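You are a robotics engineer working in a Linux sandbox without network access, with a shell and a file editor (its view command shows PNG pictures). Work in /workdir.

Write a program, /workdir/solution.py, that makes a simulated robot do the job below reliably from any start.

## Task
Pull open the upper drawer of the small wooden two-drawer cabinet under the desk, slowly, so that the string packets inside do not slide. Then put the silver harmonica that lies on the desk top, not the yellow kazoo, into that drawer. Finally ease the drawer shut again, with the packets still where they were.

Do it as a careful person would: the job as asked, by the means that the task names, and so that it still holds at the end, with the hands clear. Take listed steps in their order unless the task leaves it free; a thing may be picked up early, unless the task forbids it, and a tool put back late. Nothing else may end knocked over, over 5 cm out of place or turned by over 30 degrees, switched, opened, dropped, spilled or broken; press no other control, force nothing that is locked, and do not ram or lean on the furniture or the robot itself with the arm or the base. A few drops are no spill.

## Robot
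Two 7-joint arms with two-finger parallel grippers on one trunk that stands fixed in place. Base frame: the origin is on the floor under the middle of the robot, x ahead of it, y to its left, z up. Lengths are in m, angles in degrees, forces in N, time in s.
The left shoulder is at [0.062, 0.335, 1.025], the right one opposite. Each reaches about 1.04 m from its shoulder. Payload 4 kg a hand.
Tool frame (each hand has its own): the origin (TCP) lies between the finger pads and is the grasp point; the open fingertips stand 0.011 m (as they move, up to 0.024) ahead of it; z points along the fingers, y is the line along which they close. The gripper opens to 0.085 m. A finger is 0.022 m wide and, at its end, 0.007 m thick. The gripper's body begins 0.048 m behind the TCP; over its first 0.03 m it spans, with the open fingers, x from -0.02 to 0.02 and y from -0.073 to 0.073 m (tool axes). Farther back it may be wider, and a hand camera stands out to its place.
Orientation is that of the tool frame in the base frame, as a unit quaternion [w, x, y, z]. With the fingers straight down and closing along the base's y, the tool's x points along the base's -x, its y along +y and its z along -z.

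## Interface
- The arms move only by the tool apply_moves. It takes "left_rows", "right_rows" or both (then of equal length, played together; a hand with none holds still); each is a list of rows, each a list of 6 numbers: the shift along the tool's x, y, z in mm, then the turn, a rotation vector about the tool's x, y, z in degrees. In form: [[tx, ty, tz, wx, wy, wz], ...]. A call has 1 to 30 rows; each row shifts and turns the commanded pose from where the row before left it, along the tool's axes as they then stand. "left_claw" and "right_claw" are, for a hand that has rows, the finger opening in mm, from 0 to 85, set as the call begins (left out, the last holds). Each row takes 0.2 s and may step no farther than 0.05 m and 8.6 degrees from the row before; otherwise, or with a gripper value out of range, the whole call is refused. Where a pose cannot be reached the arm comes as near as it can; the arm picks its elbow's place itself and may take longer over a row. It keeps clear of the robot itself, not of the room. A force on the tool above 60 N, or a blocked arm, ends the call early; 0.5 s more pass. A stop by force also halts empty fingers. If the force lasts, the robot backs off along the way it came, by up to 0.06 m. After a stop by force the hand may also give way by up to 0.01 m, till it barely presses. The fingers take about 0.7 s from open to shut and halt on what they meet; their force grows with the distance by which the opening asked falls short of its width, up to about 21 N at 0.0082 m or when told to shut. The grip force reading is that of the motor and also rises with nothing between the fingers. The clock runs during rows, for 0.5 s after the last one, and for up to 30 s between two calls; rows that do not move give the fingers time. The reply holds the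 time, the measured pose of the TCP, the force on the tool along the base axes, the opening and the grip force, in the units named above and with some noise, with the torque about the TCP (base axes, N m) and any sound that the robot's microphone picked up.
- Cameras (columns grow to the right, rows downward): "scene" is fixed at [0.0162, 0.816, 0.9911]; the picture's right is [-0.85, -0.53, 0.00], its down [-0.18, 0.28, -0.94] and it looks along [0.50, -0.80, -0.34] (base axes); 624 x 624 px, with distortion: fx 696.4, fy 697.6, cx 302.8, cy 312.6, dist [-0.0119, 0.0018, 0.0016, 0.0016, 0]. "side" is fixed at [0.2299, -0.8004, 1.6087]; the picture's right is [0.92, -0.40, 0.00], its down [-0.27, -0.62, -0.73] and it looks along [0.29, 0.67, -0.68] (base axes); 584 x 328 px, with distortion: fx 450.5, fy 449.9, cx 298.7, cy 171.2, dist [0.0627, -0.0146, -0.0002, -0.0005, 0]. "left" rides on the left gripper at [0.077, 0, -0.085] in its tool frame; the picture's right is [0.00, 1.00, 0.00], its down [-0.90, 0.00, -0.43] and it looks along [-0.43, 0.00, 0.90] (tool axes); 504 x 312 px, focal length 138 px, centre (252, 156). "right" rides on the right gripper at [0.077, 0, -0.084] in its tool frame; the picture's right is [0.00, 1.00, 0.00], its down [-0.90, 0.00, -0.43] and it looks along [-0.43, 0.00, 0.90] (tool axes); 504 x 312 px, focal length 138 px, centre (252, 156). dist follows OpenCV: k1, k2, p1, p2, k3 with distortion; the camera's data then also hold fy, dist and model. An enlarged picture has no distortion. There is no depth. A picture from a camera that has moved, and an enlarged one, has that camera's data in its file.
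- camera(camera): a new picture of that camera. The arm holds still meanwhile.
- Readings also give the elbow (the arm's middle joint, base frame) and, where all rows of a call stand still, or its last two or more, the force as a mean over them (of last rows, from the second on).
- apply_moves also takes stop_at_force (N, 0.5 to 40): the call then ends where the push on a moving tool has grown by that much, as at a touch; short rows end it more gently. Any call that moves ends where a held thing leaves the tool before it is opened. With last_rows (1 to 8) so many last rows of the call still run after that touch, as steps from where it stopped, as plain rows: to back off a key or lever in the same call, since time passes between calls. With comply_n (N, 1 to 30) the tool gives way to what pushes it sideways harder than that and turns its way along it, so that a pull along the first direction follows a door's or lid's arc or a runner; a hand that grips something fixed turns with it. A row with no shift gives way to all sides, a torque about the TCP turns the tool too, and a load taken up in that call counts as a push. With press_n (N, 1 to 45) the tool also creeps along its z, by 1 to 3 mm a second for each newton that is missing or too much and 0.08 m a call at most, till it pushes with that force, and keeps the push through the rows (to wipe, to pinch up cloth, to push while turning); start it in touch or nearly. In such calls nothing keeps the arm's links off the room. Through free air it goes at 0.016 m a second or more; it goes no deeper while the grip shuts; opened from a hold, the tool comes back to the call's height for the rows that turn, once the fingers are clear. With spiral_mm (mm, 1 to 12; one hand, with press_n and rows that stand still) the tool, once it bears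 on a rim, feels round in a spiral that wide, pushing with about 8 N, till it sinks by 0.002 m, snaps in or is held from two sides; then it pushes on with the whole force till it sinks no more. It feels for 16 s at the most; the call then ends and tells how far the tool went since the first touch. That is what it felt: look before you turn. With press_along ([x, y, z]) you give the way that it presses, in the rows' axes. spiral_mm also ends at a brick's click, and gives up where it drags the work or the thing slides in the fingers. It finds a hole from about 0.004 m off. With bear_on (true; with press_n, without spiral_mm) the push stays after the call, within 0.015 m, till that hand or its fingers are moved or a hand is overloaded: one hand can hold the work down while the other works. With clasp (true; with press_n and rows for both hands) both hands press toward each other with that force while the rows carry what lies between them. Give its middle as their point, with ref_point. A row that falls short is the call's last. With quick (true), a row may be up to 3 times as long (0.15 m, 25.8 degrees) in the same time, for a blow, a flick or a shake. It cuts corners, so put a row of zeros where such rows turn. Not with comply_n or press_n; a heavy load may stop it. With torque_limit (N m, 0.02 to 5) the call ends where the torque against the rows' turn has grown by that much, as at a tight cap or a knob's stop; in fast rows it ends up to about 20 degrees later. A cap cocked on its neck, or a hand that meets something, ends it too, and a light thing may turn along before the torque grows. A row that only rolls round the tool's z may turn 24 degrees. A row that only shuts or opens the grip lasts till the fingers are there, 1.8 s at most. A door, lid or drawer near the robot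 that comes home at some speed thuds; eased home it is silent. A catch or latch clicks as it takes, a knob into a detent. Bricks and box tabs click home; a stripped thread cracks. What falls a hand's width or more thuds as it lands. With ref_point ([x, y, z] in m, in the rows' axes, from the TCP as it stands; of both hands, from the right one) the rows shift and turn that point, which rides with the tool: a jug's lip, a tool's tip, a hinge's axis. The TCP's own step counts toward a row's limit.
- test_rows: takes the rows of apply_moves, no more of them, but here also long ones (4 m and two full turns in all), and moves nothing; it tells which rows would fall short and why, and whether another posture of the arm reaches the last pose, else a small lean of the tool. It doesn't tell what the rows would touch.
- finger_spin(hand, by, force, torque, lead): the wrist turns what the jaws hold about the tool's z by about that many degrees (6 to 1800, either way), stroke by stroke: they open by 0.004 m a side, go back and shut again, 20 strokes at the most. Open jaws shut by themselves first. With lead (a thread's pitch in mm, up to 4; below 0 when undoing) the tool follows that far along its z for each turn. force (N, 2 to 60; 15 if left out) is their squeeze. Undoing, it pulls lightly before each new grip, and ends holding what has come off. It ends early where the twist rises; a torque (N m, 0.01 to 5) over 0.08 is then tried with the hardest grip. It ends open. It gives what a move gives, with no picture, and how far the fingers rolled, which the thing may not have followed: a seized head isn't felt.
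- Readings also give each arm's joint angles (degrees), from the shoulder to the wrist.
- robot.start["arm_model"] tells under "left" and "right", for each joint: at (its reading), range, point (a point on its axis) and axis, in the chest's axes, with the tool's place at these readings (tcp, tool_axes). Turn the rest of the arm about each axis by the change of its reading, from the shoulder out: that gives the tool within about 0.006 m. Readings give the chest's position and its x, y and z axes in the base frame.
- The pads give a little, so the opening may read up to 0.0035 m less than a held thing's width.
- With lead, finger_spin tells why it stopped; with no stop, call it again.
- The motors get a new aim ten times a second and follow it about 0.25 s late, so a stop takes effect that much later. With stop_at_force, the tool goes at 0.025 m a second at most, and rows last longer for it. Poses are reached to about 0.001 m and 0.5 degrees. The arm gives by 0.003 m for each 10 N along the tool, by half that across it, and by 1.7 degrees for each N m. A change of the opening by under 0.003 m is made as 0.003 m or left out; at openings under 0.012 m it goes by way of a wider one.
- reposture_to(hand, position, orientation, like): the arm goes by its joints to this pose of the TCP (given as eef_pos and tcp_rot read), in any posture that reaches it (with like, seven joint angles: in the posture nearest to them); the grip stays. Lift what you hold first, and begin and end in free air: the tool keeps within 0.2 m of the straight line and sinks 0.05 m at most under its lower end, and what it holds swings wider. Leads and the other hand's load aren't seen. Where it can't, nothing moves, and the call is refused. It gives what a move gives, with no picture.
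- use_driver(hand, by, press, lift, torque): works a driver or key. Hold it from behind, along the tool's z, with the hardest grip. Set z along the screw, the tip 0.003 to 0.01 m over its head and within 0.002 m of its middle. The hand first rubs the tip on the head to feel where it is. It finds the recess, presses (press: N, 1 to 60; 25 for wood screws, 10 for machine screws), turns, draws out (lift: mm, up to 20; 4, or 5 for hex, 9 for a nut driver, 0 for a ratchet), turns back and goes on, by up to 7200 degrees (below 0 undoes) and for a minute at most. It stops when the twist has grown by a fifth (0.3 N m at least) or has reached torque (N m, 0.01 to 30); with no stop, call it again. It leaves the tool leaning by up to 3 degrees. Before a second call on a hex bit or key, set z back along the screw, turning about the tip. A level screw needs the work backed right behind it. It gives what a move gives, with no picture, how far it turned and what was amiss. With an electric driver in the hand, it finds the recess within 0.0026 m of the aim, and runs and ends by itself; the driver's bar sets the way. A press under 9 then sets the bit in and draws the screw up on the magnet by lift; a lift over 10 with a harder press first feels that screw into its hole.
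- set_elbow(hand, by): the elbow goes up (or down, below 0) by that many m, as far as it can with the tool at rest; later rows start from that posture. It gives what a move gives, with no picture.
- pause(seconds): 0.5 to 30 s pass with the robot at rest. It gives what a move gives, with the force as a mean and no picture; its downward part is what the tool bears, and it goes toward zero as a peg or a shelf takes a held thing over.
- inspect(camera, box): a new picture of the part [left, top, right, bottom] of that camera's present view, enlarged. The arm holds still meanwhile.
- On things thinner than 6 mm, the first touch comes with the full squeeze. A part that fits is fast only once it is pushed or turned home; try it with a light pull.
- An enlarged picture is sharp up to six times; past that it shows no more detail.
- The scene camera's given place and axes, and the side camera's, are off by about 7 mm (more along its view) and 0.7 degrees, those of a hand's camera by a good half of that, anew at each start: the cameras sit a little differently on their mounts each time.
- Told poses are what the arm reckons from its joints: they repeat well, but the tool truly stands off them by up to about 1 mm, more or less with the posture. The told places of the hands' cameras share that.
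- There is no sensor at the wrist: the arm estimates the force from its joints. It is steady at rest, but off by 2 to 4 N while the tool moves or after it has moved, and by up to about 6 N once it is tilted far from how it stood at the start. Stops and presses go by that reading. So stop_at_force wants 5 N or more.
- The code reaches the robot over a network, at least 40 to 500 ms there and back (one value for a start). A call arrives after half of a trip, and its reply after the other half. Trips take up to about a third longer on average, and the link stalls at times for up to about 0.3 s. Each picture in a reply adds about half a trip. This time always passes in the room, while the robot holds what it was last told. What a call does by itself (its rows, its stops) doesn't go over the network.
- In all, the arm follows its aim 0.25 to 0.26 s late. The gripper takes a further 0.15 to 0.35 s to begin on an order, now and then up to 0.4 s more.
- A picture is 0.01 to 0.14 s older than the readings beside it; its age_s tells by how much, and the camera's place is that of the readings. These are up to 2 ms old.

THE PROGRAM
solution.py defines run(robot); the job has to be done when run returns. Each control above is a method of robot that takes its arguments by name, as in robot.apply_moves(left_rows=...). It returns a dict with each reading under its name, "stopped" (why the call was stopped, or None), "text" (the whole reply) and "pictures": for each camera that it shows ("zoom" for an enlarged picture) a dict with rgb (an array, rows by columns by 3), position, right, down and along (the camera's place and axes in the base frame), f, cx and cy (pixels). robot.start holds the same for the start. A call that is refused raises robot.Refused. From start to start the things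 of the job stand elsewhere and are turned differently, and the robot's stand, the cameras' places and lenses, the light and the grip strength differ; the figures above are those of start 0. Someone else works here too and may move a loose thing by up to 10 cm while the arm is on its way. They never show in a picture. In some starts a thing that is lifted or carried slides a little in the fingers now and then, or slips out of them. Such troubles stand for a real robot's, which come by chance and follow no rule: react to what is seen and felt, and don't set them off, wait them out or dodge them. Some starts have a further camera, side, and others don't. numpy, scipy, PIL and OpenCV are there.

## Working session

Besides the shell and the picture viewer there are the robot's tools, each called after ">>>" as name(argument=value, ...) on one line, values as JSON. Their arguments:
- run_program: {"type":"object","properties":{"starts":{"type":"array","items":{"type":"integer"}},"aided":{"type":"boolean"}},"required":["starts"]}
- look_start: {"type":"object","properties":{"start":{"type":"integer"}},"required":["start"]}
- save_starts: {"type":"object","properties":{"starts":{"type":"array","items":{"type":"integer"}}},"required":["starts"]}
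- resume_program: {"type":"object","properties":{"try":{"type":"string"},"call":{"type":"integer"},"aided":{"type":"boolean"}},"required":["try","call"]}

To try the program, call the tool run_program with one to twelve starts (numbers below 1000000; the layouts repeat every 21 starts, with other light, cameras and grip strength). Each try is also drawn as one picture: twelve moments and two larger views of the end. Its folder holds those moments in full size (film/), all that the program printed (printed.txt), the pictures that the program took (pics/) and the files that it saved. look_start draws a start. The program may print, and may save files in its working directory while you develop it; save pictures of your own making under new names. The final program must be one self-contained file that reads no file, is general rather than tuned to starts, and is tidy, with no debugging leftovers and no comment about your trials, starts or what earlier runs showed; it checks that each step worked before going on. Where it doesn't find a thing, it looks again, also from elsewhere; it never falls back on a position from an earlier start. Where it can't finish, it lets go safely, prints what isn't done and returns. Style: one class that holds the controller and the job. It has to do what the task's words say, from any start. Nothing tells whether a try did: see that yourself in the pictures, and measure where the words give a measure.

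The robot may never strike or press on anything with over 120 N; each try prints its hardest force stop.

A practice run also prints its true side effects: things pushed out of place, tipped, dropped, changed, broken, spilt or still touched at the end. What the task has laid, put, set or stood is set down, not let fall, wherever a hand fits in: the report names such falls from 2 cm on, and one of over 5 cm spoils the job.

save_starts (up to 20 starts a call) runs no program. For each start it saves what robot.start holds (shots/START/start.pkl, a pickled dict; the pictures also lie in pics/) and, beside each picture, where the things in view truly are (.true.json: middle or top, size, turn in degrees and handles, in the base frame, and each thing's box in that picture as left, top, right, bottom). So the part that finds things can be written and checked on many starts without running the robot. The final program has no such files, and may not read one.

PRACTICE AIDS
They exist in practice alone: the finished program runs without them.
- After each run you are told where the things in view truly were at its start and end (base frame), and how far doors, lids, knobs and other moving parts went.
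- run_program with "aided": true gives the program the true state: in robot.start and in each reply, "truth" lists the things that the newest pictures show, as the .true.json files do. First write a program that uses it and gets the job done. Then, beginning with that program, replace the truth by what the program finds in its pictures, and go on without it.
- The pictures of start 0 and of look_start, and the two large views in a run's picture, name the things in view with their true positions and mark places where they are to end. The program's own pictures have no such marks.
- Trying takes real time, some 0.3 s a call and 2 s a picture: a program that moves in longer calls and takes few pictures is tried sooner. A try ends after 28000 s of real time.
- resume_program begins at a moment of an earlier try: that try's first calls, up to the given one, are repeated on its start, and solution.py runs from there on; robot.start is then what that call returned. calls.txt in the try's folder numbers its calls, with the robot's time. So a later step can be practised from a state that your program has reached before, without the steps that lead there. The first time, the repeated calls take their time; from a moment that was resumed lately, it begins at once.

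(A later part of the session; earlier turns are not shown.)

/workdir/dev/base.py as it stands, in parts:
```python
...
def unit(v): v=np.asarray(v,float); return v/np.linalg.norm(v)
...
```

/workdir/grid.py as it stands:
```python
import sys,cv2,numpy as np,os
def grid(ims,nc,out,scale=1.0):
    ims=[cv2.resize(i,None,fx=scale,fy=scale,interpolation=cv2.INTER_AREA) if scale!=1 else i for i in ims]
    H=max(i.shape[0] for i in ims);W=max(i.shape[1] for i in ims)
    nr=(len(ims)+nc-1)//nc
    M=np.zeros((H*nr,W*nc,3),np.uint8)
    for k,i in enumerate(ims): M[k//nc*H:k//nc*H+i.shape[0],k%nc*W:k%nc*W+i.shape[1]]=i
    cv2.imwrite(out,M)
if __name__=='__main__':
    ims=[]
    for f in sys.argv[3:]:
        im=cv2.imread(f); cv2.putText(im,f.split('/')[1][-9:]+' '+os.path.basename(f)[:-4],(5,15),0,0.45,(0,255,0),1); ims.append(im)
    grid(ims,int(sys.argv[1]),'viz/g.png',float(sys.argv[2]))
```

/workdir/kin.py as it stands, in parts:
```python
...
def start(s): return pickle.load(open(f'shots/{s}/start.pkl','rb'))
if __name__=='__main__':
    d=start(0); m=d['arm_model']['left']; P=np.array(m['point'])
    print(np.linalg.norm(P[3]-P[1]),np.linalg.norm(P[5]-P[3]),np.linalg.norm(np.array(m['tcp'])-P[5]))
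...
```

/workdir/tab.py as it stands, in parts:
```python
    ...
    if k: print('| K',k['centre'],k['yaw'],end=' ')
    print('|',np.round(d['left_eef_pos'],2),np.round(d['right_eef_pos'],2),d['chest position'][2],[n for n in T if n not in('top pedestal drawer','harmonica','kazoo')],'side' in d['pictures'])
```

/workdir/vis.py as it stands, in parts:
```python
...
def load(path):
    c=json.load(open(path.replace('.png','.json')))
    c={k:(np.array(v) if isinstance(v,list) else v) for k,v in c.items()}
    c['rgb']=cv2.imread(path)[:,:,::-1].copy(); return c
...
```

```bash
cd /workdir; cat > lg.sh <<'E'
sed -E "s/stopped in row/STOP/; s/\(left hand\): the force on the tool changed.*got/touch/; s/ None \[\]//; s/ left err//; s/ elb \[[^]]*\]//; s/'name': 'harmonica', //; s/'size': \[[^]]*\], //; s/, 'foot_top_z.*//; s/, / /g" $1 | cut -c1-${2:-190}
E
bash lg.sh runs/008_start1/log.txt | head -14; echo; bash lg.sh runs/008_start19/log.txt 260
```

```text
t 3.0 right err [ 0.1 -0.9  0. ] 0.11 F [2.3 1.1 -0.3] w 0.0851 0.0 q [-45.4 15.7 -46.6 102.6 12.3 66.8 175.0]
psi 10 0.6597436261868739 0.6761249857585339 [ 0.69321599  0.44764039 -0.56486252]
t 11.1 [ 0.3  0.2 -0.1] 0.11 F [-1.1 -2.5 -0.4] w 0.0851 0.0 q [84.2 70.9 71.3 93.4 -17.4 31.0 15.8]
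t 14.0 [-0.6 -0.6  0.1] 0.11 F [-1.0 -1.9 -0.9] w 0.03 0.0 q [81.0 102.9 63.0 79.2 -29.8 25.7 -1.5]
t 16.4 [-0.  -0.2  0.2] 0.11 F [-1.6 -1.6 0.5] w 0.03 0.0 q [67.7 113.3 63.5 69.2 -30.2 18.3 -3.7]
t 18.3 [0.8 0.1 0.1] 0.31 F [-1.6 -1.4 -0.1] w 0.03 0.0 q [61.7 117.3 67.0 60.7 -29.9 19.9 -6.2]
t 20.7 [-0.7 -0.1 -0.5] 0.29 F [-1.3 -1.2 -1.2] w 0.03 0.0 q [58.9 119.1 69.0 56.4 -29.3 21.4 -7.4]
t 23.0 [-12.3 -12.    0. ] 0.29 F [-0.6 -2.1 0.0] w 0.03 0.1 q [57.6 119.0 69.2 55.7 -28.9 21.1 -7.2] STOP 9 touch []
TOUCH 0.001979898987322311
t 24.2 [0.5 0.  0. ] 0.44 F [-1.4 -1.3 0.0] w 0.03 0.0 q [58.1 118.9 68.6 56.9 -29.1 19.6 -6.9]
t 25.9 [0. 0. 0.] 0.00 F [-1.3 -0.7 0.4] w 0.0095 36.5 q [58.4 119.5 69.4 56.7 -29.2 20.0 -7.9]
t 30.7 [1.6 1.1 0.3] 1.98 F [3.9 -0.7 -0.2] w 0.0095 36.5 q [71.5 119.1 67.7 58.2 -28.9 31.1 -14.5]
t 33.6 [39.3 39.5 -0.1] 0.28 F [-3.6 -3.4 1.3] w 0.0095 37.1 q [75.6 116.0 60.9 57.6 -17.1 34.8 -24.3] STOP 12 (left hand): the arm was blocked (hand on something outside); the commanded pos
t 35.6 [0. 0. 0.] 0.00 F [-0.7 -1.7 0.1] w 0.0304 0.0 q [75.6 116.0 60.9 57.5 -17.0 35.0 -24.4]

t 2.8 right err [-1.   0.5  0.3] 0.00 F [-0.2 0.8 -0.4] w 0.0852 0.1 q [-61.3 28.3 -77.2 102.3 28.8 73.0 156.8]
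psi 25 0.6352066429746405 0.6925568037117231 [ 0.82379505  0.22612258 -0.51983679]
t 12.2 [-0.3  0.4  0.1] 0.11 F [-0.9 0.5 -2.9] w 0.0852 0.1 q [25.5 67.7 -59.0 94.3 -66.8 -97.7 120.8]
t 15.2 [ 0.6 -1.1 -0.3] 0.11 F [1.5 0.6 -2.7] w 0.0304 0.1 q [32.3 97.1 -44.3 78.4 -49.8 -89.6 106.6]
t 17.5 [-0.1  0.3 -0.2] 0.11 F [-0.4 0.7 -2.7] w 0.0304 0.0 q [21.7 104.6 -35.3 75.6 -38.4 -80.1 102.2]
t 19.5 [-0.   0.1  0.6] 0.41 F [-0.5 1.5 -3.7] w 0.0304 0.0 q [21.3 107.4 -33.4 66.5 -37.6 -73.4 104.3]
t 21.9 [ 0.7 -0.3 -0. ] 0.37 F [-0.8 1.6 -2.9] w 0.0304 0.0 q [20.6 108.9 -33.4 62.2 -36.8 -70.3 106.7]
t 24.2 [-12.8 -14.2   0.3] 0.37 F [-1.8 0.5 -2.8] w 0.0304 0.1 q [20.2 108.7 -32.8 62.0 -36.8 -69.5 106.7] STOP 9 touch []
TOUCH 0.0035355339059326913
t 25.4 [ 0.  -0.2  0. ] 0.48 F [-0.5 1.0 -3.4] w 0.0304 0.1 q [20.5 108.5 -33.3 61.9 -37.6 -69.5 106.9]
t 27.1 [0. 0. 0.] 0.00 F [0.0 2.2 -0.4] w 0.0096 40.9 q [20.5 108.5 -33.3 61.9 -37.5 -69.8 106.6]
t 31.9 [2.2 2.1 0.2] 0.26 F [2.4 2.9 0.2] w 0.0096 40.9 q [31.7 109.9 -37.1 61.7 -43.9 -77.8 104.9]
t 36.7 [-0.3 -0.3  0. ] 0.11 F [5.6 1.1 -1.7] w 0.0096 41.4 q [44.7 111.9 -41.9 55.2 -51.1 -82.8 105.8]
t 41.5 [ 0.4  0.3 -0.2] 0.23 F [5.8 0.0 -2.5] w 0.0096 40.9 q [59.7 114.7 -47.1 40.7 -57.9 -84.9 110.8]
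t 43.6 [0. 0. 0.] 0.00 F [-0.2 0.9 -2.5] w 0.0304 0.1 q [59.7 114.7 -47.0 40.7 -58.0 -84.9 110.8]
t 44.8 [ 35.7  11.1 -26.8] 0.00 F [-0.8 0.2 -2.6] w 0.0304 0.0 q [60.7 114.2 -47.4 41.9 -58.6 -86.3 109.9]
t 46.7 [  24.2   35.  -109.6] 0.59 F [-1.2 -0.1 -2.2] w 0.03 0.0 q [56.1 119.7 -69.5 43.9 -36.1 -95.2 116.7]
t 47.5 [  24.2   34.6 -279.3] 0.54 F [-1.2 -0.3 -2.0] w 0.0304 0.0 q [56.1 119.7 -69.4 43.8 -36.1 -95.2 116.7]
t 48.9 [ -11.8 -199.4 -274.3] 54.67 F [-1.2 -0.2 -2.1] w 0.0852 0.1 q [56.1 119.7 -69.4 43.8 -36.1 -95.2 116.7]
t 50.9 [-175.4 -192.4 -419.8] 62.28 F [-0.2 0.5 -2.3] w 0.0852 0.1 q [51.2 123.9 -84.0 49.9 -20.4 -101.2 121.4]
{'centre': [0.842 0.087 0.709] 'yaw': 178.0 'tilt': 0
grasp az,e,m -2.0 70 0
t 56.2 [-1.4 -0.7  2.3] 0.23 F [0.7 0.6 -1.6] w 0.0852 0.1 q [6.0 86.6 -97.6 36.3 -72.8 -81.9 139.7]
t 57.9 [-1.   0.9 -1.2] 0.44 F [-0.3 -1.4 -1.1] w 0.0852 0.0 q [9.4 90.8 -96.1 26.9 -72.6 -75.8 144.3]
t 60.2 [0.8 0.3 0.4] 0.26 F [-0.5 -1.2 -0.5] w 0.0852 0.0 q [9.6 92.6 -95.5 26.1 -72.5 -73.7 144.9]
{'centre': [0.842 0.087 0.709] 'yaw': 178.0 'tilt': 0
t 62.5 [0. 0. 0.] 0.00 F [0.7 -1.1 -0.1] w 0.0268 40.5 q [9.1 92.6 -95.5 27.0 -72.5 -73.5 144.4]
t 64.9 [ 0.2  0.7 -1.6] 0.13 F [0.4 -1.6 -1.4] w 0.0 30.0 q [9.3 88.7 -95.8 26.6 -74.2 -76.9 145.4] STOP 9 (left hand): the held thing left the tool; the commanded pose is now the measured one []
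{'centre': [0.848 0.09 0.713] 'yaw': -149.0 'tilt': 90
t 67.1 [0. 0. 0.] 0.00 F [-0.2 -2.1 -1.1] w 0.0852 0.1 q [9.2 88.7 -95.7 26.7 -74.2 -76.9 145.4]
{'centre': [0.848 0.09 0.713] 'yaw': -149.0 'tilt': 90
grasp az,e,m 31.0 58 0
t 69.4 [-0.1  0.1  0.4] 0.20 F [-2.3 0.3 -2.3] w 0.0852 0.2 q [16.5 86.6 -85.8 31.5 -63.9 -84.6 99.8]
t 71.1 [-0.1 -0.2 -1.1] 0.40 F [-1.3 -0.5 -1.5] w 0.0852 0.1 q [19.6 91.1 -84.8 19.2 -64.0 -77.4 106.2]
t 73.5 [0.4 0.7 0.3] 0.20 F [-0.1 0.4 -1.9] w 0.0852 0.2 q [18.9 92.8 -84.2 20.4 -63.6 -75.5 104.4]
{'centre': [0.848 0.09 0.713] 'yaw': -149.0 'tilt': 90
t 76.0 [0. 0. 0.] 0.00 F [-0.3 0.5 -2.9] w 0.0188 40.8 q [19.3 92.8 -84.1 19.7 -63.6 -75.6 104.3]
t 78.2 [0.1 0.1 0.4] 0.15 F [-1.7 -0.2 -1.7] w 0.0 33.5 q [19.1 88.9 -84.4 20.4 -65.1 -79.0 106.5] STOP 9 (left hand): the held thing left the tool; the commanded pose is now the measured one []
{'centre': [0.846 0.106 0.709] 'yaw': -149.0 'tilt': 0
t 80.5 [0. 0. 0.] 0.00 F [0.8 -0.7 -1.0] w 0.0848 0.1 q [19.2 88.8 -84.3 20.1 -65.2 -79.0 106.5]
{'centre': [0.846 0.106 0.709] 'yaw': -149.0 'tilt': 0
grasp az,e,m 31.0 60 0
t 82.5 [ 0.1 -0.8 -1. ] 0.22 F [-0.4 -0.7 -1.3] w 0.0848 0.0 q [14.2 85.9 -85.0 32.9 -66.9 -84.5 100.9]
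t 84.9 [-0.9  0.3  0.8] 0.07 F [-1.0 0.2 -0.7] w 0.0848 0.0 q [15.7 90.2 -83.8 24.3 -66.6 -78.2 105.3]
t 87.5 [ 0.4  0.7 -0.3] 0.11 F [-1.4 -0.4 -0.6] w 0.0848 0.1 q [16.3 92.2 -83.1 23.0 -66.4 -76.1 105.0]
{'centre': [0.846 0.106 0.709] 'yaw': -149.0 'tilt': 0
t 89.8 [0. 0. 0.] 0.00 F [-1.6 -0.4 -1.2] w 0.0268 40.8 q [16.4 92.2 -83.3 22.3 -66.7 -76.1 105.6]
t 92.0 [ 0.1 -0.7  0.8] 0.16 F [0.6 -0.8 -2.3] w 0.0 32.8 q [16.5 88.1 -83.7 22.5 -68.2 -79.5 107.3] STOP 9 (left hand): the held thing left the tool; the commanded pose is now the measured one []
{'centre': [0.845 0.111 0.709] 'yaw': -130.0 'tilt': 0
t 94.0 [0. 0. 0.] 0.00 F [0.7 -0.7 -2.3] w 0.0852 0.1 q [16.5 88.2 -83.6 22.4 -68.2 -79.5 107.4]
{'centre': [0.845 0.111 0.709] 'yaw': -130.0 'tilt': 0
grasp az,e,m 36.0 58 -14
t 95.4 [ 0.1 -0.4  0.9] 0.20 F [-0.1 0.8 -2.2] w 0.0852 0.1 q [17.1 85.8 -82.0 28.5 -67.4 -85.5 97.2]
t 97.1 [ 0.3 -0.3 -0.5] 0.11 F [-0.5 -0.6 -3.5] w 0.0852 0.1 q [18.4 90.5 -80.9 20.0 -67.0 -78.6 101.7]
t 99.5 [-0.6  0.5  0.1] 0.15 F [-0.2 0.3 -2.3] w 0.0852 0.0 q [18.3 92.3 -80.3 20.2 -66.7 -77.0 100.6]
{'centre': [0.845 0.111 0.709] 'yaw': -130.0 'tilt': 0
t 101.8 [0. 0. 0.] 0.00 F [-0.5 0.6 -1.7] w 0.0272 40.4 q [18.3 92.3 -80.3 20.3 -66.7 -77.0 100.5]
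t 104.2 [ 0.  -0.6 -0.8] 0.11 F [-0.2 0.0 -4.2] w 0.0272 41.1 q [18.4 88.4 -80.7 20.0 -68.1 -80.2 102.7]
{'centre': [0.845 0.11 0.759] 'yaw': -144.0 'tilt': 1
t 109.4 [ 1.1  0.8 -0.4] 0.40 F [1.9 1.2 -0.9] w 0.0268 40.4 q [-10.1 89.6 -89.8 69.3 -81.7 -59.1 163.0]
{'centre': [0.752 0.027 0.757] 'yaw': 135.0 'tilt': 1
t 112.5 [-0.3 -0.3 -0.3] 0.18 F [0.3 -0.9 -1.3] w 0.0268 41.0 q [-3.4 87.2 -86.7 90.3 -69.6 -63.5 132.1]
{'centre': [0.615 -0.067 0.752] 'yaw': 135.0 'tilt': 3
t 116.4 [0.7 0.8 0.2] 0.37 F [2.4 -0.4 -1.8] w 0.0268 40.6 q [-1.8 108.4 -75.1 80.7 -47.5 -50.1 128.5]
{'centre': [0.615 -0.066 0.524] 'yaw': 135.0 'tilt': 3
t 118.9 [-0.6  0.   0.1] 0.19 F [-0.4 -0.5 -2.3] w 0.0268 40.6 q [3.8 112.7 -61.7 66.8 -44.3 -33.8 120.7]
{'centre': [0.614 -0.067 0.41] 'yaw': 135.0 'tilt': 3
t 121.9 [ 0.  -0.5 17.4] 0.19 F [0.9 -0.4 -0.7] w 0.0268 40.1 q [5.1 114.4 -60.4 63.1 -44.1 -31.0 120.3] STOP 12 touch []
SET 0.007435391501068228
t 123.5 [0. 0. 0.] 0.00 F [1.1 -0.7 -1.3] w 0.0448 0.0 q [5.1 114.4 -60.4 63.1 -44.1 -31.1 120.3]
t 126.2 [-1.   0.5  0.3] 0.51 F [-0.5 -0.5 -2.0] w 0.0448 0.1 q [0.1 95.4 -65.0 85.1 -55.2 -44.3 119.2]
{'centre': [0.615 -0.067 0.387] 'yaw': 135.0 'tilt': 0
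t 129.1 [ 0.1 -0.9  0.4] 0.25 F [1.3 -0.9 -0.3] w 0.0848 0.0 q [-12.3 74.2 -75.3 122.2 -70.7 -59.6 107.0]
t 132.3 [-0.2 -0.2  0.3] 0.12 F [-0.3 -0.7 -1.8] w 0.0848 0.1 q [57.4 81.6 -50.5 69.7 -74.7 -101.6 113.1]
t 134.1 [-0.5  0.1 34.5] 0.17 F [1.1 0.9 -3.4] w 0.03 0.2 q [60.8 95.6 -46.1 59.2 -69.5 -94.9 109.6]
t 134.8 [ 20.1 -24.9 125.4] 0.18 F [0.9 0.9 -3.4] w 0.03 0.0 q [60.6 95.5 -46.1 59.5 -69.5 -94.9 109.6]
t 136.1 [-16.8 -32.  151.4] 0.18 F [0.9 0.9 -3.4] w 0.03 0.1 q [60.7 95.5 -46.1 59.5 -69.5 -94.9 109.6]
t 144.6 [-32.9 -36.5 160.9] 0.18 F [1.3 2.1 -3.2] w 0.03 0.1 q [69.8 88.6 -21.5 59.9 -92.1 -79.5 107.3]
t 152.1 [-37.1 -40.7 160.9] 0.18 F [1.2 2.2 -3.0] w 0.03 0.0 q [69.8 88.6 -21.5 59.9 -92.1 -79.5 107.3]
t 153.7 [0. 0. 0.] 0.00 F [1.2 2.1 -3.1] w 0.0 31.5 q [69.8 88.6 -21.5 59.9 -92.1 -79.5 107.3]
t 160.1 [ 0.3  0.3 -0.7] 0.00 F [-0.9 0.2 -3.4] w 0.0 31.6 q [56.1 83.1 -14.5 79.0 -81.3 -68.7 96.7]
t 166.4 [-0.3  1.3  0.8] 0.16 F [-0.6 -0.9 -3.8] w 0.0 31.8 q [42.8 80.6 -6.1 86.2 -67.4 -58.0 90.7]
t 171.0 [-0.3 -0.4  0.4] 0.16 F [0.3 0.3 -2.7] w 0.0 30.9 q [40.8 80.5 -4.8 86.3 -65.2 -56.3 90.0]
SHUT 0.05494219689819472
t 172.8 [0. 0. 0.] 0.00 F [0.4 1.1 -2.0] w 0.03 0.0 q [40.9 80.7 -4.7 86.1 -65.2 -56.6 89.9]
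t 174.8 [-1.  -0.5 -0.1] 0.16 F [1.0 -0.4 -3.8] w 0.03 0.0 q [45.2 76.1 -6.4 94.1 -68.3 -60.4 87.1]
t 176.7 [ 0.4 -0.1 -0.3] 0.49 F [0.4 0.1 -3.4] w 0.03 0.1 q [51.5 86.3 -9.5 78.9 -76.3 -63.4 93.1]
t 178.9 [1.2 1.1 0.7] 0.27 F [-1.0 -0.2 -3.4] w 0.03 0.1 q [49.3 64.1 -12.4 93.4 -81.7 -63.7 101.8]
```

```bash
cd /workdir; grep -o "stopped in row 12.*" runs/008_start1/log.txt | head -1; bash lg.sh runs/008_start1/log.txt 150 | grep -E "centre|grasp|STOP|SET" | tail -12; echo; bash lg.sh runs/008_start2/log.txt 150 | sed -n '2,70p' | grep -v "0\. 0\. 0\." | awk 'NR<12 || /centre|grasp|STOP|SET|drag/ || NR>40' | cut -c1-140 | head -48
```

```text
stopped in row 12 (left hand): the arm was blocked (hand on something outside); the commanded pose is now the measured one []
{'centre': [0.939 0.17 0.709] 'yaw': 153.0 'tilt': 0
grasp az,e,m -27.0 54 0
{'centre': [0.939 0.17 0.709] 'yaw': 153.0 'tilt': 0
{'centre': [0.94 0.17 0.761] 'yaw': 153.0 'tilt': 0
{'centre': [0.786 0.132 0.76] 'yaw': 135.0 'tilt': 0
{'centre': [0.65 0.039 0.76] 'yaw': 134.0 'tilt': 0
{'centre': [0.651 0.039 0.53] 'yaw': 135.0 'tilt': 2
{'centre': [0.658 0.042 0.437] 'yaw': 136.0 'tilt': 3
t 75.1 [ 7.4  3.3 61.7] 3.43 F [-2.9 0.2 2.6] w 0.027 36.8 q [11.0 92.9 -15.0 76.5 10.8 -20.8 27.6] STOP 5 touch []
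SET 0.05168877475303388
{'centre': [0.672 0.042 0.013] 'yaw': 73.0 'tilt': 90
t 115.2 [-14.2 -14.7  -2.3] 0.43 F [-1.9 -3.5 -1.2] w 0.0 27.2 q [53.6 110.4 45.6 57.8 39.6 20.6 -57.7] STOP 10 touch []

psi 10 0.621668760547111 0.6390269101633774 [ 0.69321599  0.44764039 -0.56486252]
t 18.6 [-0.2 -0.5  0.4] 0.26 F [-2.5 -1.9 4.7] w 0.0853 0.1 q [12.9 67.1 -63.8 101.2 -74.1 -104.9 121.8]
t 21.8 [-0.4  1.9 -1.1] 0.23 F [-2.8 -2.0 5.7] w 0.0296 0.0 q [22.1 93.9 -41.3 87.6 -59.1 -91.6 105.0]
t 24.3 [ 0.6 -0.4  0.5] 0.15 F [-1.8 -2.2 4.3] w 0.0296 0.0 q [13.6 101.5 -33.1 77.6 -49.0 -79.4 107.4]
t 26.6 [-0.2  0.7  0. ] 0.21 F [-3.8 -1.7 5.1] w 0.0296 0.0 q [12.2 104.3 -30.9 70.1 -47.7 -73.4 109.8]
t 29.1 [ 0.3 -0.6  0.3] 0.10 F [-3.1 -1.6 5.5] w 0.0296 0.1 q [11.9 105.6 -30.0 66.3 -47.6 -70.7 111.3]
t 31.6 [-11.6 -12.4   0.6] 0.08 F [-2.9 -2.1 4.9] w 0.0296 0.0 q [10.9 105.7 -30.3 65.7 -46.8 -70.2 112.2] STOP 10 touch []
TOUCH 0.0017677669529663114
t 32.9 [ 0.6  0.9 -1.1] 0.07 F [-2.2 -1.3 4.3] w 0.0296 0.1 q [11.1 105.8 -30.4 65.7 -46.8 -70.3 112.1]
t 39.6 [1.9 1.4 0. ] 1.53 F [0.5 2.1 4.7] w 0.0096 42.7 q [21.6 106.9 -34.2 68.6 -54.0 -79.7 107.6]
t 44.4 [0.3 0.1 0.3] 0.62 F [1.2 0.8 5.6] w 0.0096 42.8 q [33.7 108.8 -38.9 66.2 -61.1 -86.7 104.6]
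{'centre': [0.952 -0.052 0.709] 'yaw': -33.0 'tilt': 0
drag e 40
t 71.3 [ 1.2  0.1 10.4] 0.35 F [-2.3 0.1 3.2] w 0.0 31.3 q [17.9 95.8 -73.9 14.5 -91.1 -31.5 163.4] STOP 9 touch []
{'centre': [0.882 0.067 0.709] 'yaw': -33.0 'tilt': 0
grasp az,e,m -33.0 62 0
{'centre': [0.882 0.067 0.709] 'yaw': -33.0 'tilt': 0
{'centre': [0.88 0.067 0.76] 'yaw': -33.0 'tilt': 0
{'centre': [0.75 0.167 0.76] 'yaw': -45.0 'tilt': 0
{'centre': [0.614 0.074 0.759] 'yaw': -45.0 'tilt': 0
{'centre': [0.615 0.075 0.532] 'yaw': -45.0 'tilt': 1
t 110.3 [-0.3 -1.3  0.3] 0.37 F [-1.0 -0.2 0.4] w 0.0268 42.6 q [2.1 95.4 -26.2 79.0 -19.8 -15.4 69.9]
{'centre': [0.614 0.073 0.418] 'yaw': -45.0 'tilt': 0
t 114.0 [ 0.5 -0.2  9.3] 0.38 F [-1.5 0.3 2.7] w 0.0268 42.6 q [2.0 99.6 -26.3 73.9 -17.7 -13.3 70.0] STOP 13 touch []
SET -0.0006953923078284185
t 118.9 [-0.9  0.4  0.2] 0.37 F [-1.1 0.9 1.6] w 0.0448 0.1 q [4.1 72.1 -22.3 95.9 -24.6 -11.0 62.9]
{'centre': [0.615 0.074 0.387] 'yaw': -45.0 'tilt': 0
t 122.0 [1.6 0.4 0.2] 0.23 F [-0.8 1.4 0.5] w 0.0848 0.0 q [-13.9 44.1 -30.5 132.0 -22.8 -13.0 63.0]
t 126.1 [-0.8 -0.8 -0.1] 0.44 F [-2.5 -1.7 3.7] w 0.0848 0.2 q [69.8 63.9 -6.8 86.5 -117.1 -72.3 111.9]
t 128.3 [-0.1  0.  -0.4] 0.09 F [-2.0 -1.9 4.7] w 0.0304 0.0 q [71.2 85.0 -4.6 74.0 -113.8 -66.9 103.9]
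t 129.4 [ 9.8 -7.9 82.1] 0.10 F [-2.1 -1.8 5.0] w 0.0304 0.0 q [71.2 85.5 -4.6 73.7 -113.6 -66.7 103.7]
t 130.9 [-20.6 -26.  110.4] 0.10 F [-2.0 -1.8 5.0] w 0.0304 0.1 q [71.2 85.5 -4.6 73.7 -113.6 -66.7 103.7]
t 135.7 [-34.4 -35.  121.7] 0.10 F [-2.1 -1.7 5.0] w 0.0304 0.0 q [71.2 85.5 -4.6 73.7 -113.6 -66.7 103.7]
t 140.4 [-38.7 -39.2 121.7] 0.10 F [-2.0 -1.8 5.0] w 0.0304 0.0 q [71.2 85.5 -4.6 73.7 -113.6 -66.7 103.7]
t 148.6 [ 0.1  0.2 -0.3] 0.69 F [-3.2 -1.7 3.1] w 0.0 31.8 q [59.5 83.5 3.9 86.4 -99.4 -53.1 95.4]
t 155.1 [ 0.3 -0.3 -0.2] 0.14 F [-3.2 -2.7 4.7] w 0.0 31.1 q [46.2 84.1 13.3 87.8 -83.6 -41.6 90.5]
t 159.7 [-0.4  0.   0.3] 0.00 F [-2.7 -2.0 4.2] w 0.0 31.5 q [44.1 84.3 14.6 87.2 -81.3 -40.1 90.0]
SHUT 0.05607356774809314
t 163.8 [-0.1  0.3 -0.2] 0.14 F [-1.8 -2.1 4.0] w 0.03 0.1 q [48.9 79.2 12.6 94.1 -84.1 -42.7 89.2]
t 165.5 [ 0.2 -0.6 -0.3] 0.10 F [-2.6 -0.9 4.9] w 0.03 0.1 q [53.7 82.6 8.1 88.8 -92.8 -47.4 94.0]
t 167.8 [-0.8  0.4  0.4] 0.19 F [-1.9 -2.5 3.3] w 0.03 0.0 q [52.6 59.6 6.6 101.7 -97.5 -49.7 106.8]
```

View /workdir/runs/008_start19/film.png

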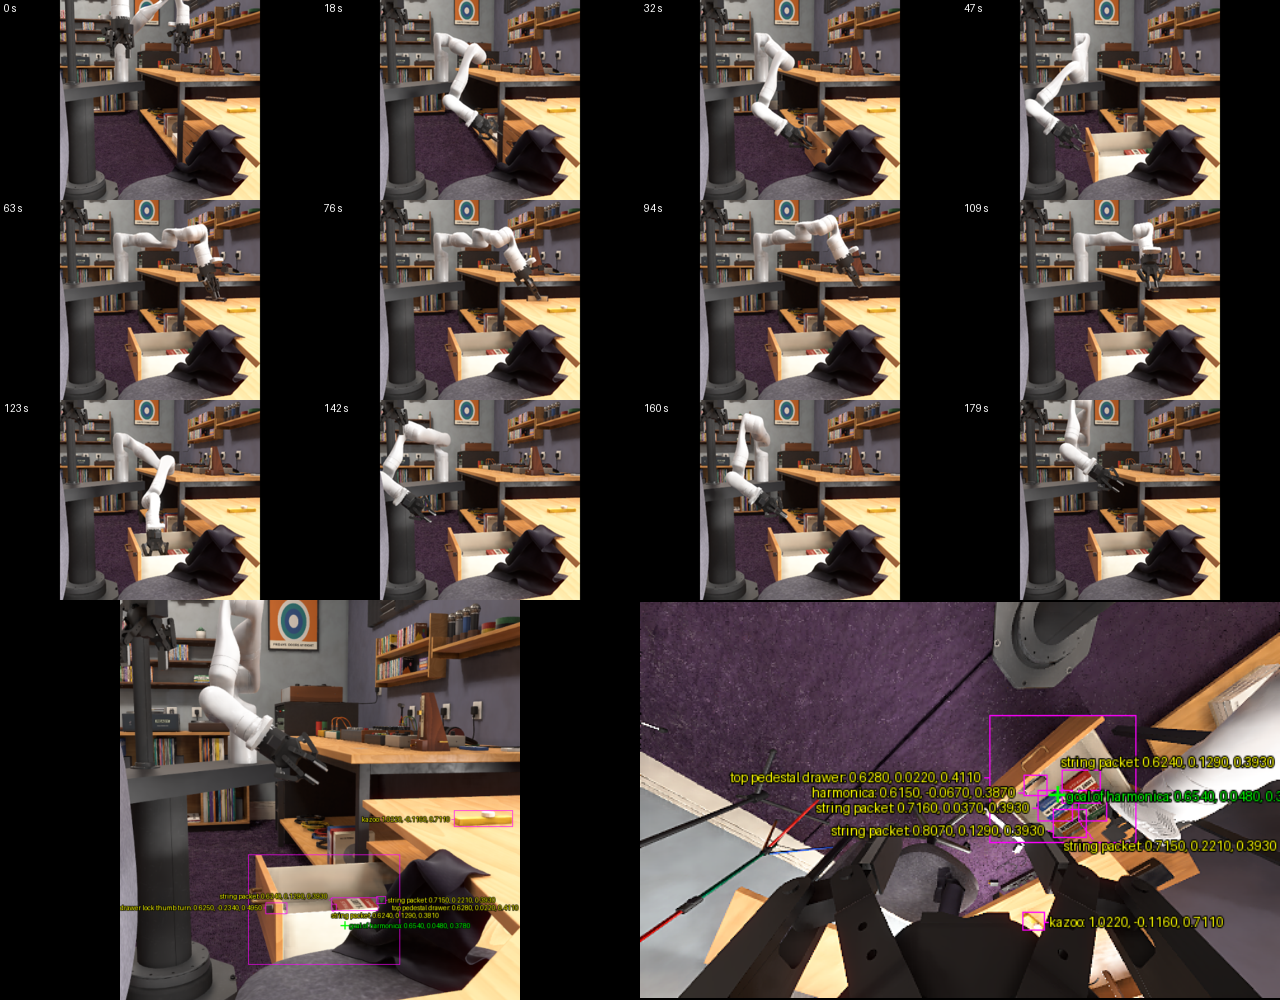

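```bash
cd /workdir; cat > show.py <<'E'
import sys,pickle,cv2
from grid import grid
ims=[]
for a in sys.argv[3:]:
    run,tags=a.split(':'); D=pickle.load(open(f'runs/{run}/data.pkl','rb'))
    for t in tags.split(','):
        im=D[t]['pic']['rgb'][:,:,::-1].copy(); cv2.putText(im,run[4:]+' '+t,(5,15),0,0.5,(0,255,0),1); ims.append(im)
grid(ims,int(sys.argv[1]),'viz/g.png',float(sys.argv[2]))
E
python3 show.py 4 0.9 008_start1:front_right,barz1,desk,pre0 008_start2:drawer,desk,pre_drag0,held1 008_start19:around0,held0,pre1,held3 008_start2:carry3,placed,drawer2z,front_left
```

```text
(no output)
```

View /workdir/viz/g.png

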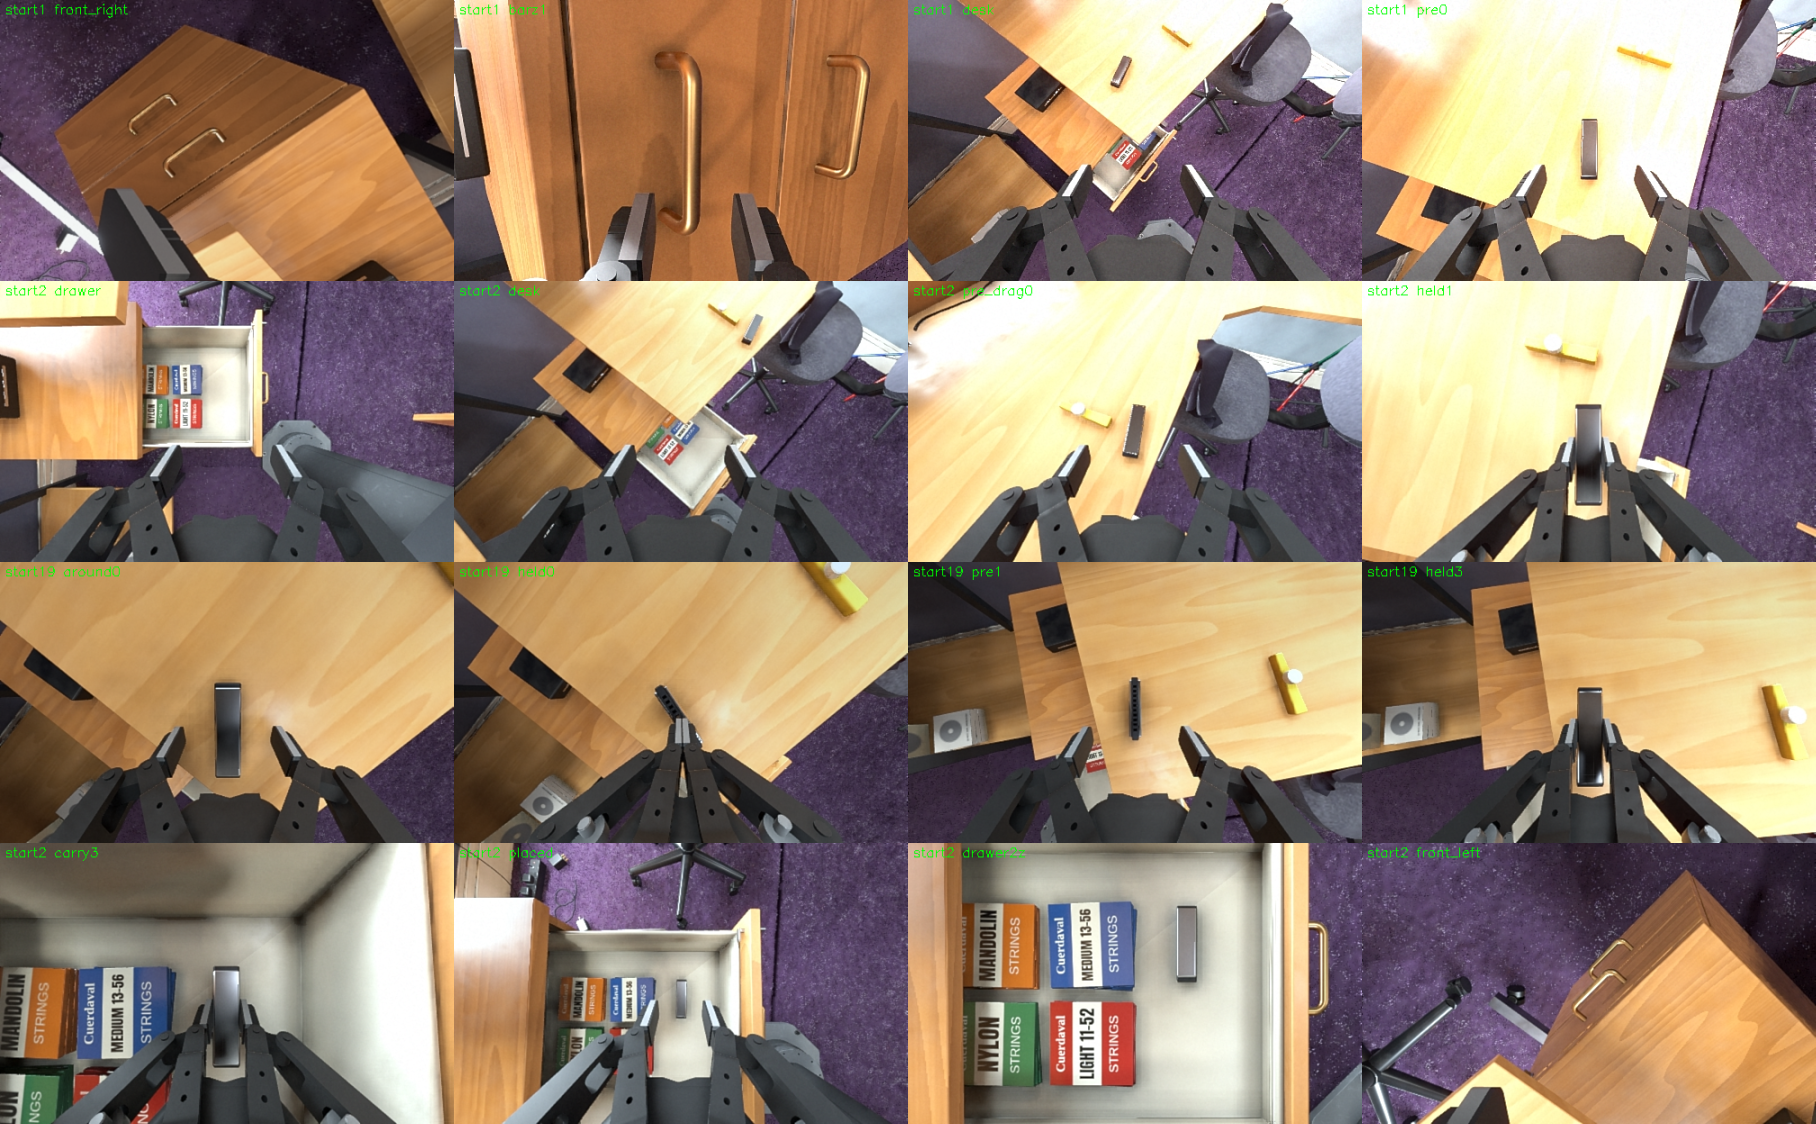

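```bash
cd /workdir; cat > ik.py <<'E'
from kin import *
import sys; sys.path.insert(0,'dev')
from base import *
d=start(0); CH=np.array(d['chest position'])
def fk(h,q):
    m=d['arm_model'][h]; R=np.eye(3); t=CH.copy(); P=[];A=[]
    for a,p,ang in zip(np.array(m['axis']),np.array(m['point']),np.radians(np.array(q)-m['at'])):
        P.append(R@p+t); A.append(R@a); Q=Rot.from_rotvec(unit(a)*ang).as_matrix(); t=t+R@(p-Q@p); R=R@Q
    return R@m['tcp']+t,R@np.array(m['tool_axes']).T,np.array(P),np.array(A)
def step(h,q,p,R,pref=None,it=5):
    q=np.array(q,float)
    for _ in range(it):
        p0,R0,P,A=fk(h,q); J=np.vstack([np.cross(A,p0-P).T,A.T*0.3])
        e=np.r_[p-p0,0.3*Rot.from_matrix(R@R0.T).as_rotvec()]
        Ji=J.T@np.linalg.inv(J@J.T+1e-4*np.eye(6)); dq=Ji@e
        if pref is not None: dq+=(np.eye(7)-Ji@J)@np.radians(pref(q))*0.3
        q+=np.degrees(dq)*min(1,0.3/np.abs(dq).max())
    return q
def track(h,q,p,R,n=30):
    p0,R0,_,_=fk(h,q); rv=Rot.from_matrix(R0.T@R).as_rotvec()
    for u in np.linspace(0,1,n)[1:]: q=step(h,q,p0+(p-p0)*u,R0@Rot.from_rotvec(rv*u).as_matrix(),it=2)
    return q
if __name__=='__main__':
    import re
    for f,h in(('runs/003_start0/printed.txt','right'),('runs/008_start2/log.txt','left')):
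        Q=[json.loads(re.search(r' q (\[.*?\])',l).group(1)) for l in open(f) if l.startswith('t ') and h in l[:20]]
        for a,b in zip(Q,Q[1:]):
            if np.abs(np.subtract(a,b)).max()>18:
                p,R,_,_=fk(h,b); print(np.round(b),np.round(track(h,a,p,R)-b))
E
python3 ik.py
```

```text
[ 17.  95. -17. 111.  15. -78.  27.] [-0.  0. -0. -0.  0.  0.  1.]
[  2. 112. -54.  86.   7. -47. -18.] [ 0. -0.  0.  0.  0. -0. -0.]
[ 10. 115. -56.  66.   7. -35. -21.] [-0.  0. -0. -0. -0.  0.  0.]
[  3. 116. -49.  81.  14. -46. -25.] [-2.  2. -3. -0. -0.  1.  4.]
[ 22.  94. -41.  88. -59. -92. 105.] [-3.  3. -5. -0.  4. -5.  3.]
[-35.  66. -67. 132. -68. -42. 117.] [ 0. -1.  1.  0.  0.  1. -0.]
[-26.  52. -74. 107. -87. -56.  98.] [ 0. -0.  0.  0. -0.  0. -0.]
[  5.  84. -64.  48. -77. -35. 132.] [-0.  0. -1.  0.  0. -0.  0.]
[ 16.  94. -73.  18. -90. -31. 161.] [-0.  0. -1.  0.  1. -0. -0.]
[ -8.  85. -59.  64. -59. -27. 115.] [-0.  1. -2. -0.  0. -1.  1.]
[ 18.  69.  14.  39. -28.  48.  32.] [ -18.   12.  -86.   -2.  -80. -106.  146.]
[  4.  56.  -2.  74. -31.  31.  64.] [-0.  0. -1. -0.  1. -0. -1.]
[ 11.  47. -11. 101. -35.   9.  62.] [ 0. -0.  0.  0. -1.  0.  1.]
[  2.  80. -25.  92. -27. -14.  71.] [ 0. -0.  0.  0.  1.  0. -2.]
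[  4.  72. -22.  96. -25. -11.  63.] [-1.  0. -1. -0. -3. -0.  4.]
[-14.  44. -30. 132. -23. -13.  63.] [ 0. -0.  0.  0.  1.  0. -1.]
[  70.   64.   -7.   86. -117.  -72.  112.] [ 2. -0.  3.  0. -2.  2.  1.]
[  71.   85.   -5.   74. -114.  -67.  104.] [ 0. -0.  0.  0. -0.  0.  0.]
[ 53.  60.   7. 102. -98. -50. 107.] [ 0.  0.  0.  0. -0.  0.  0.]
```

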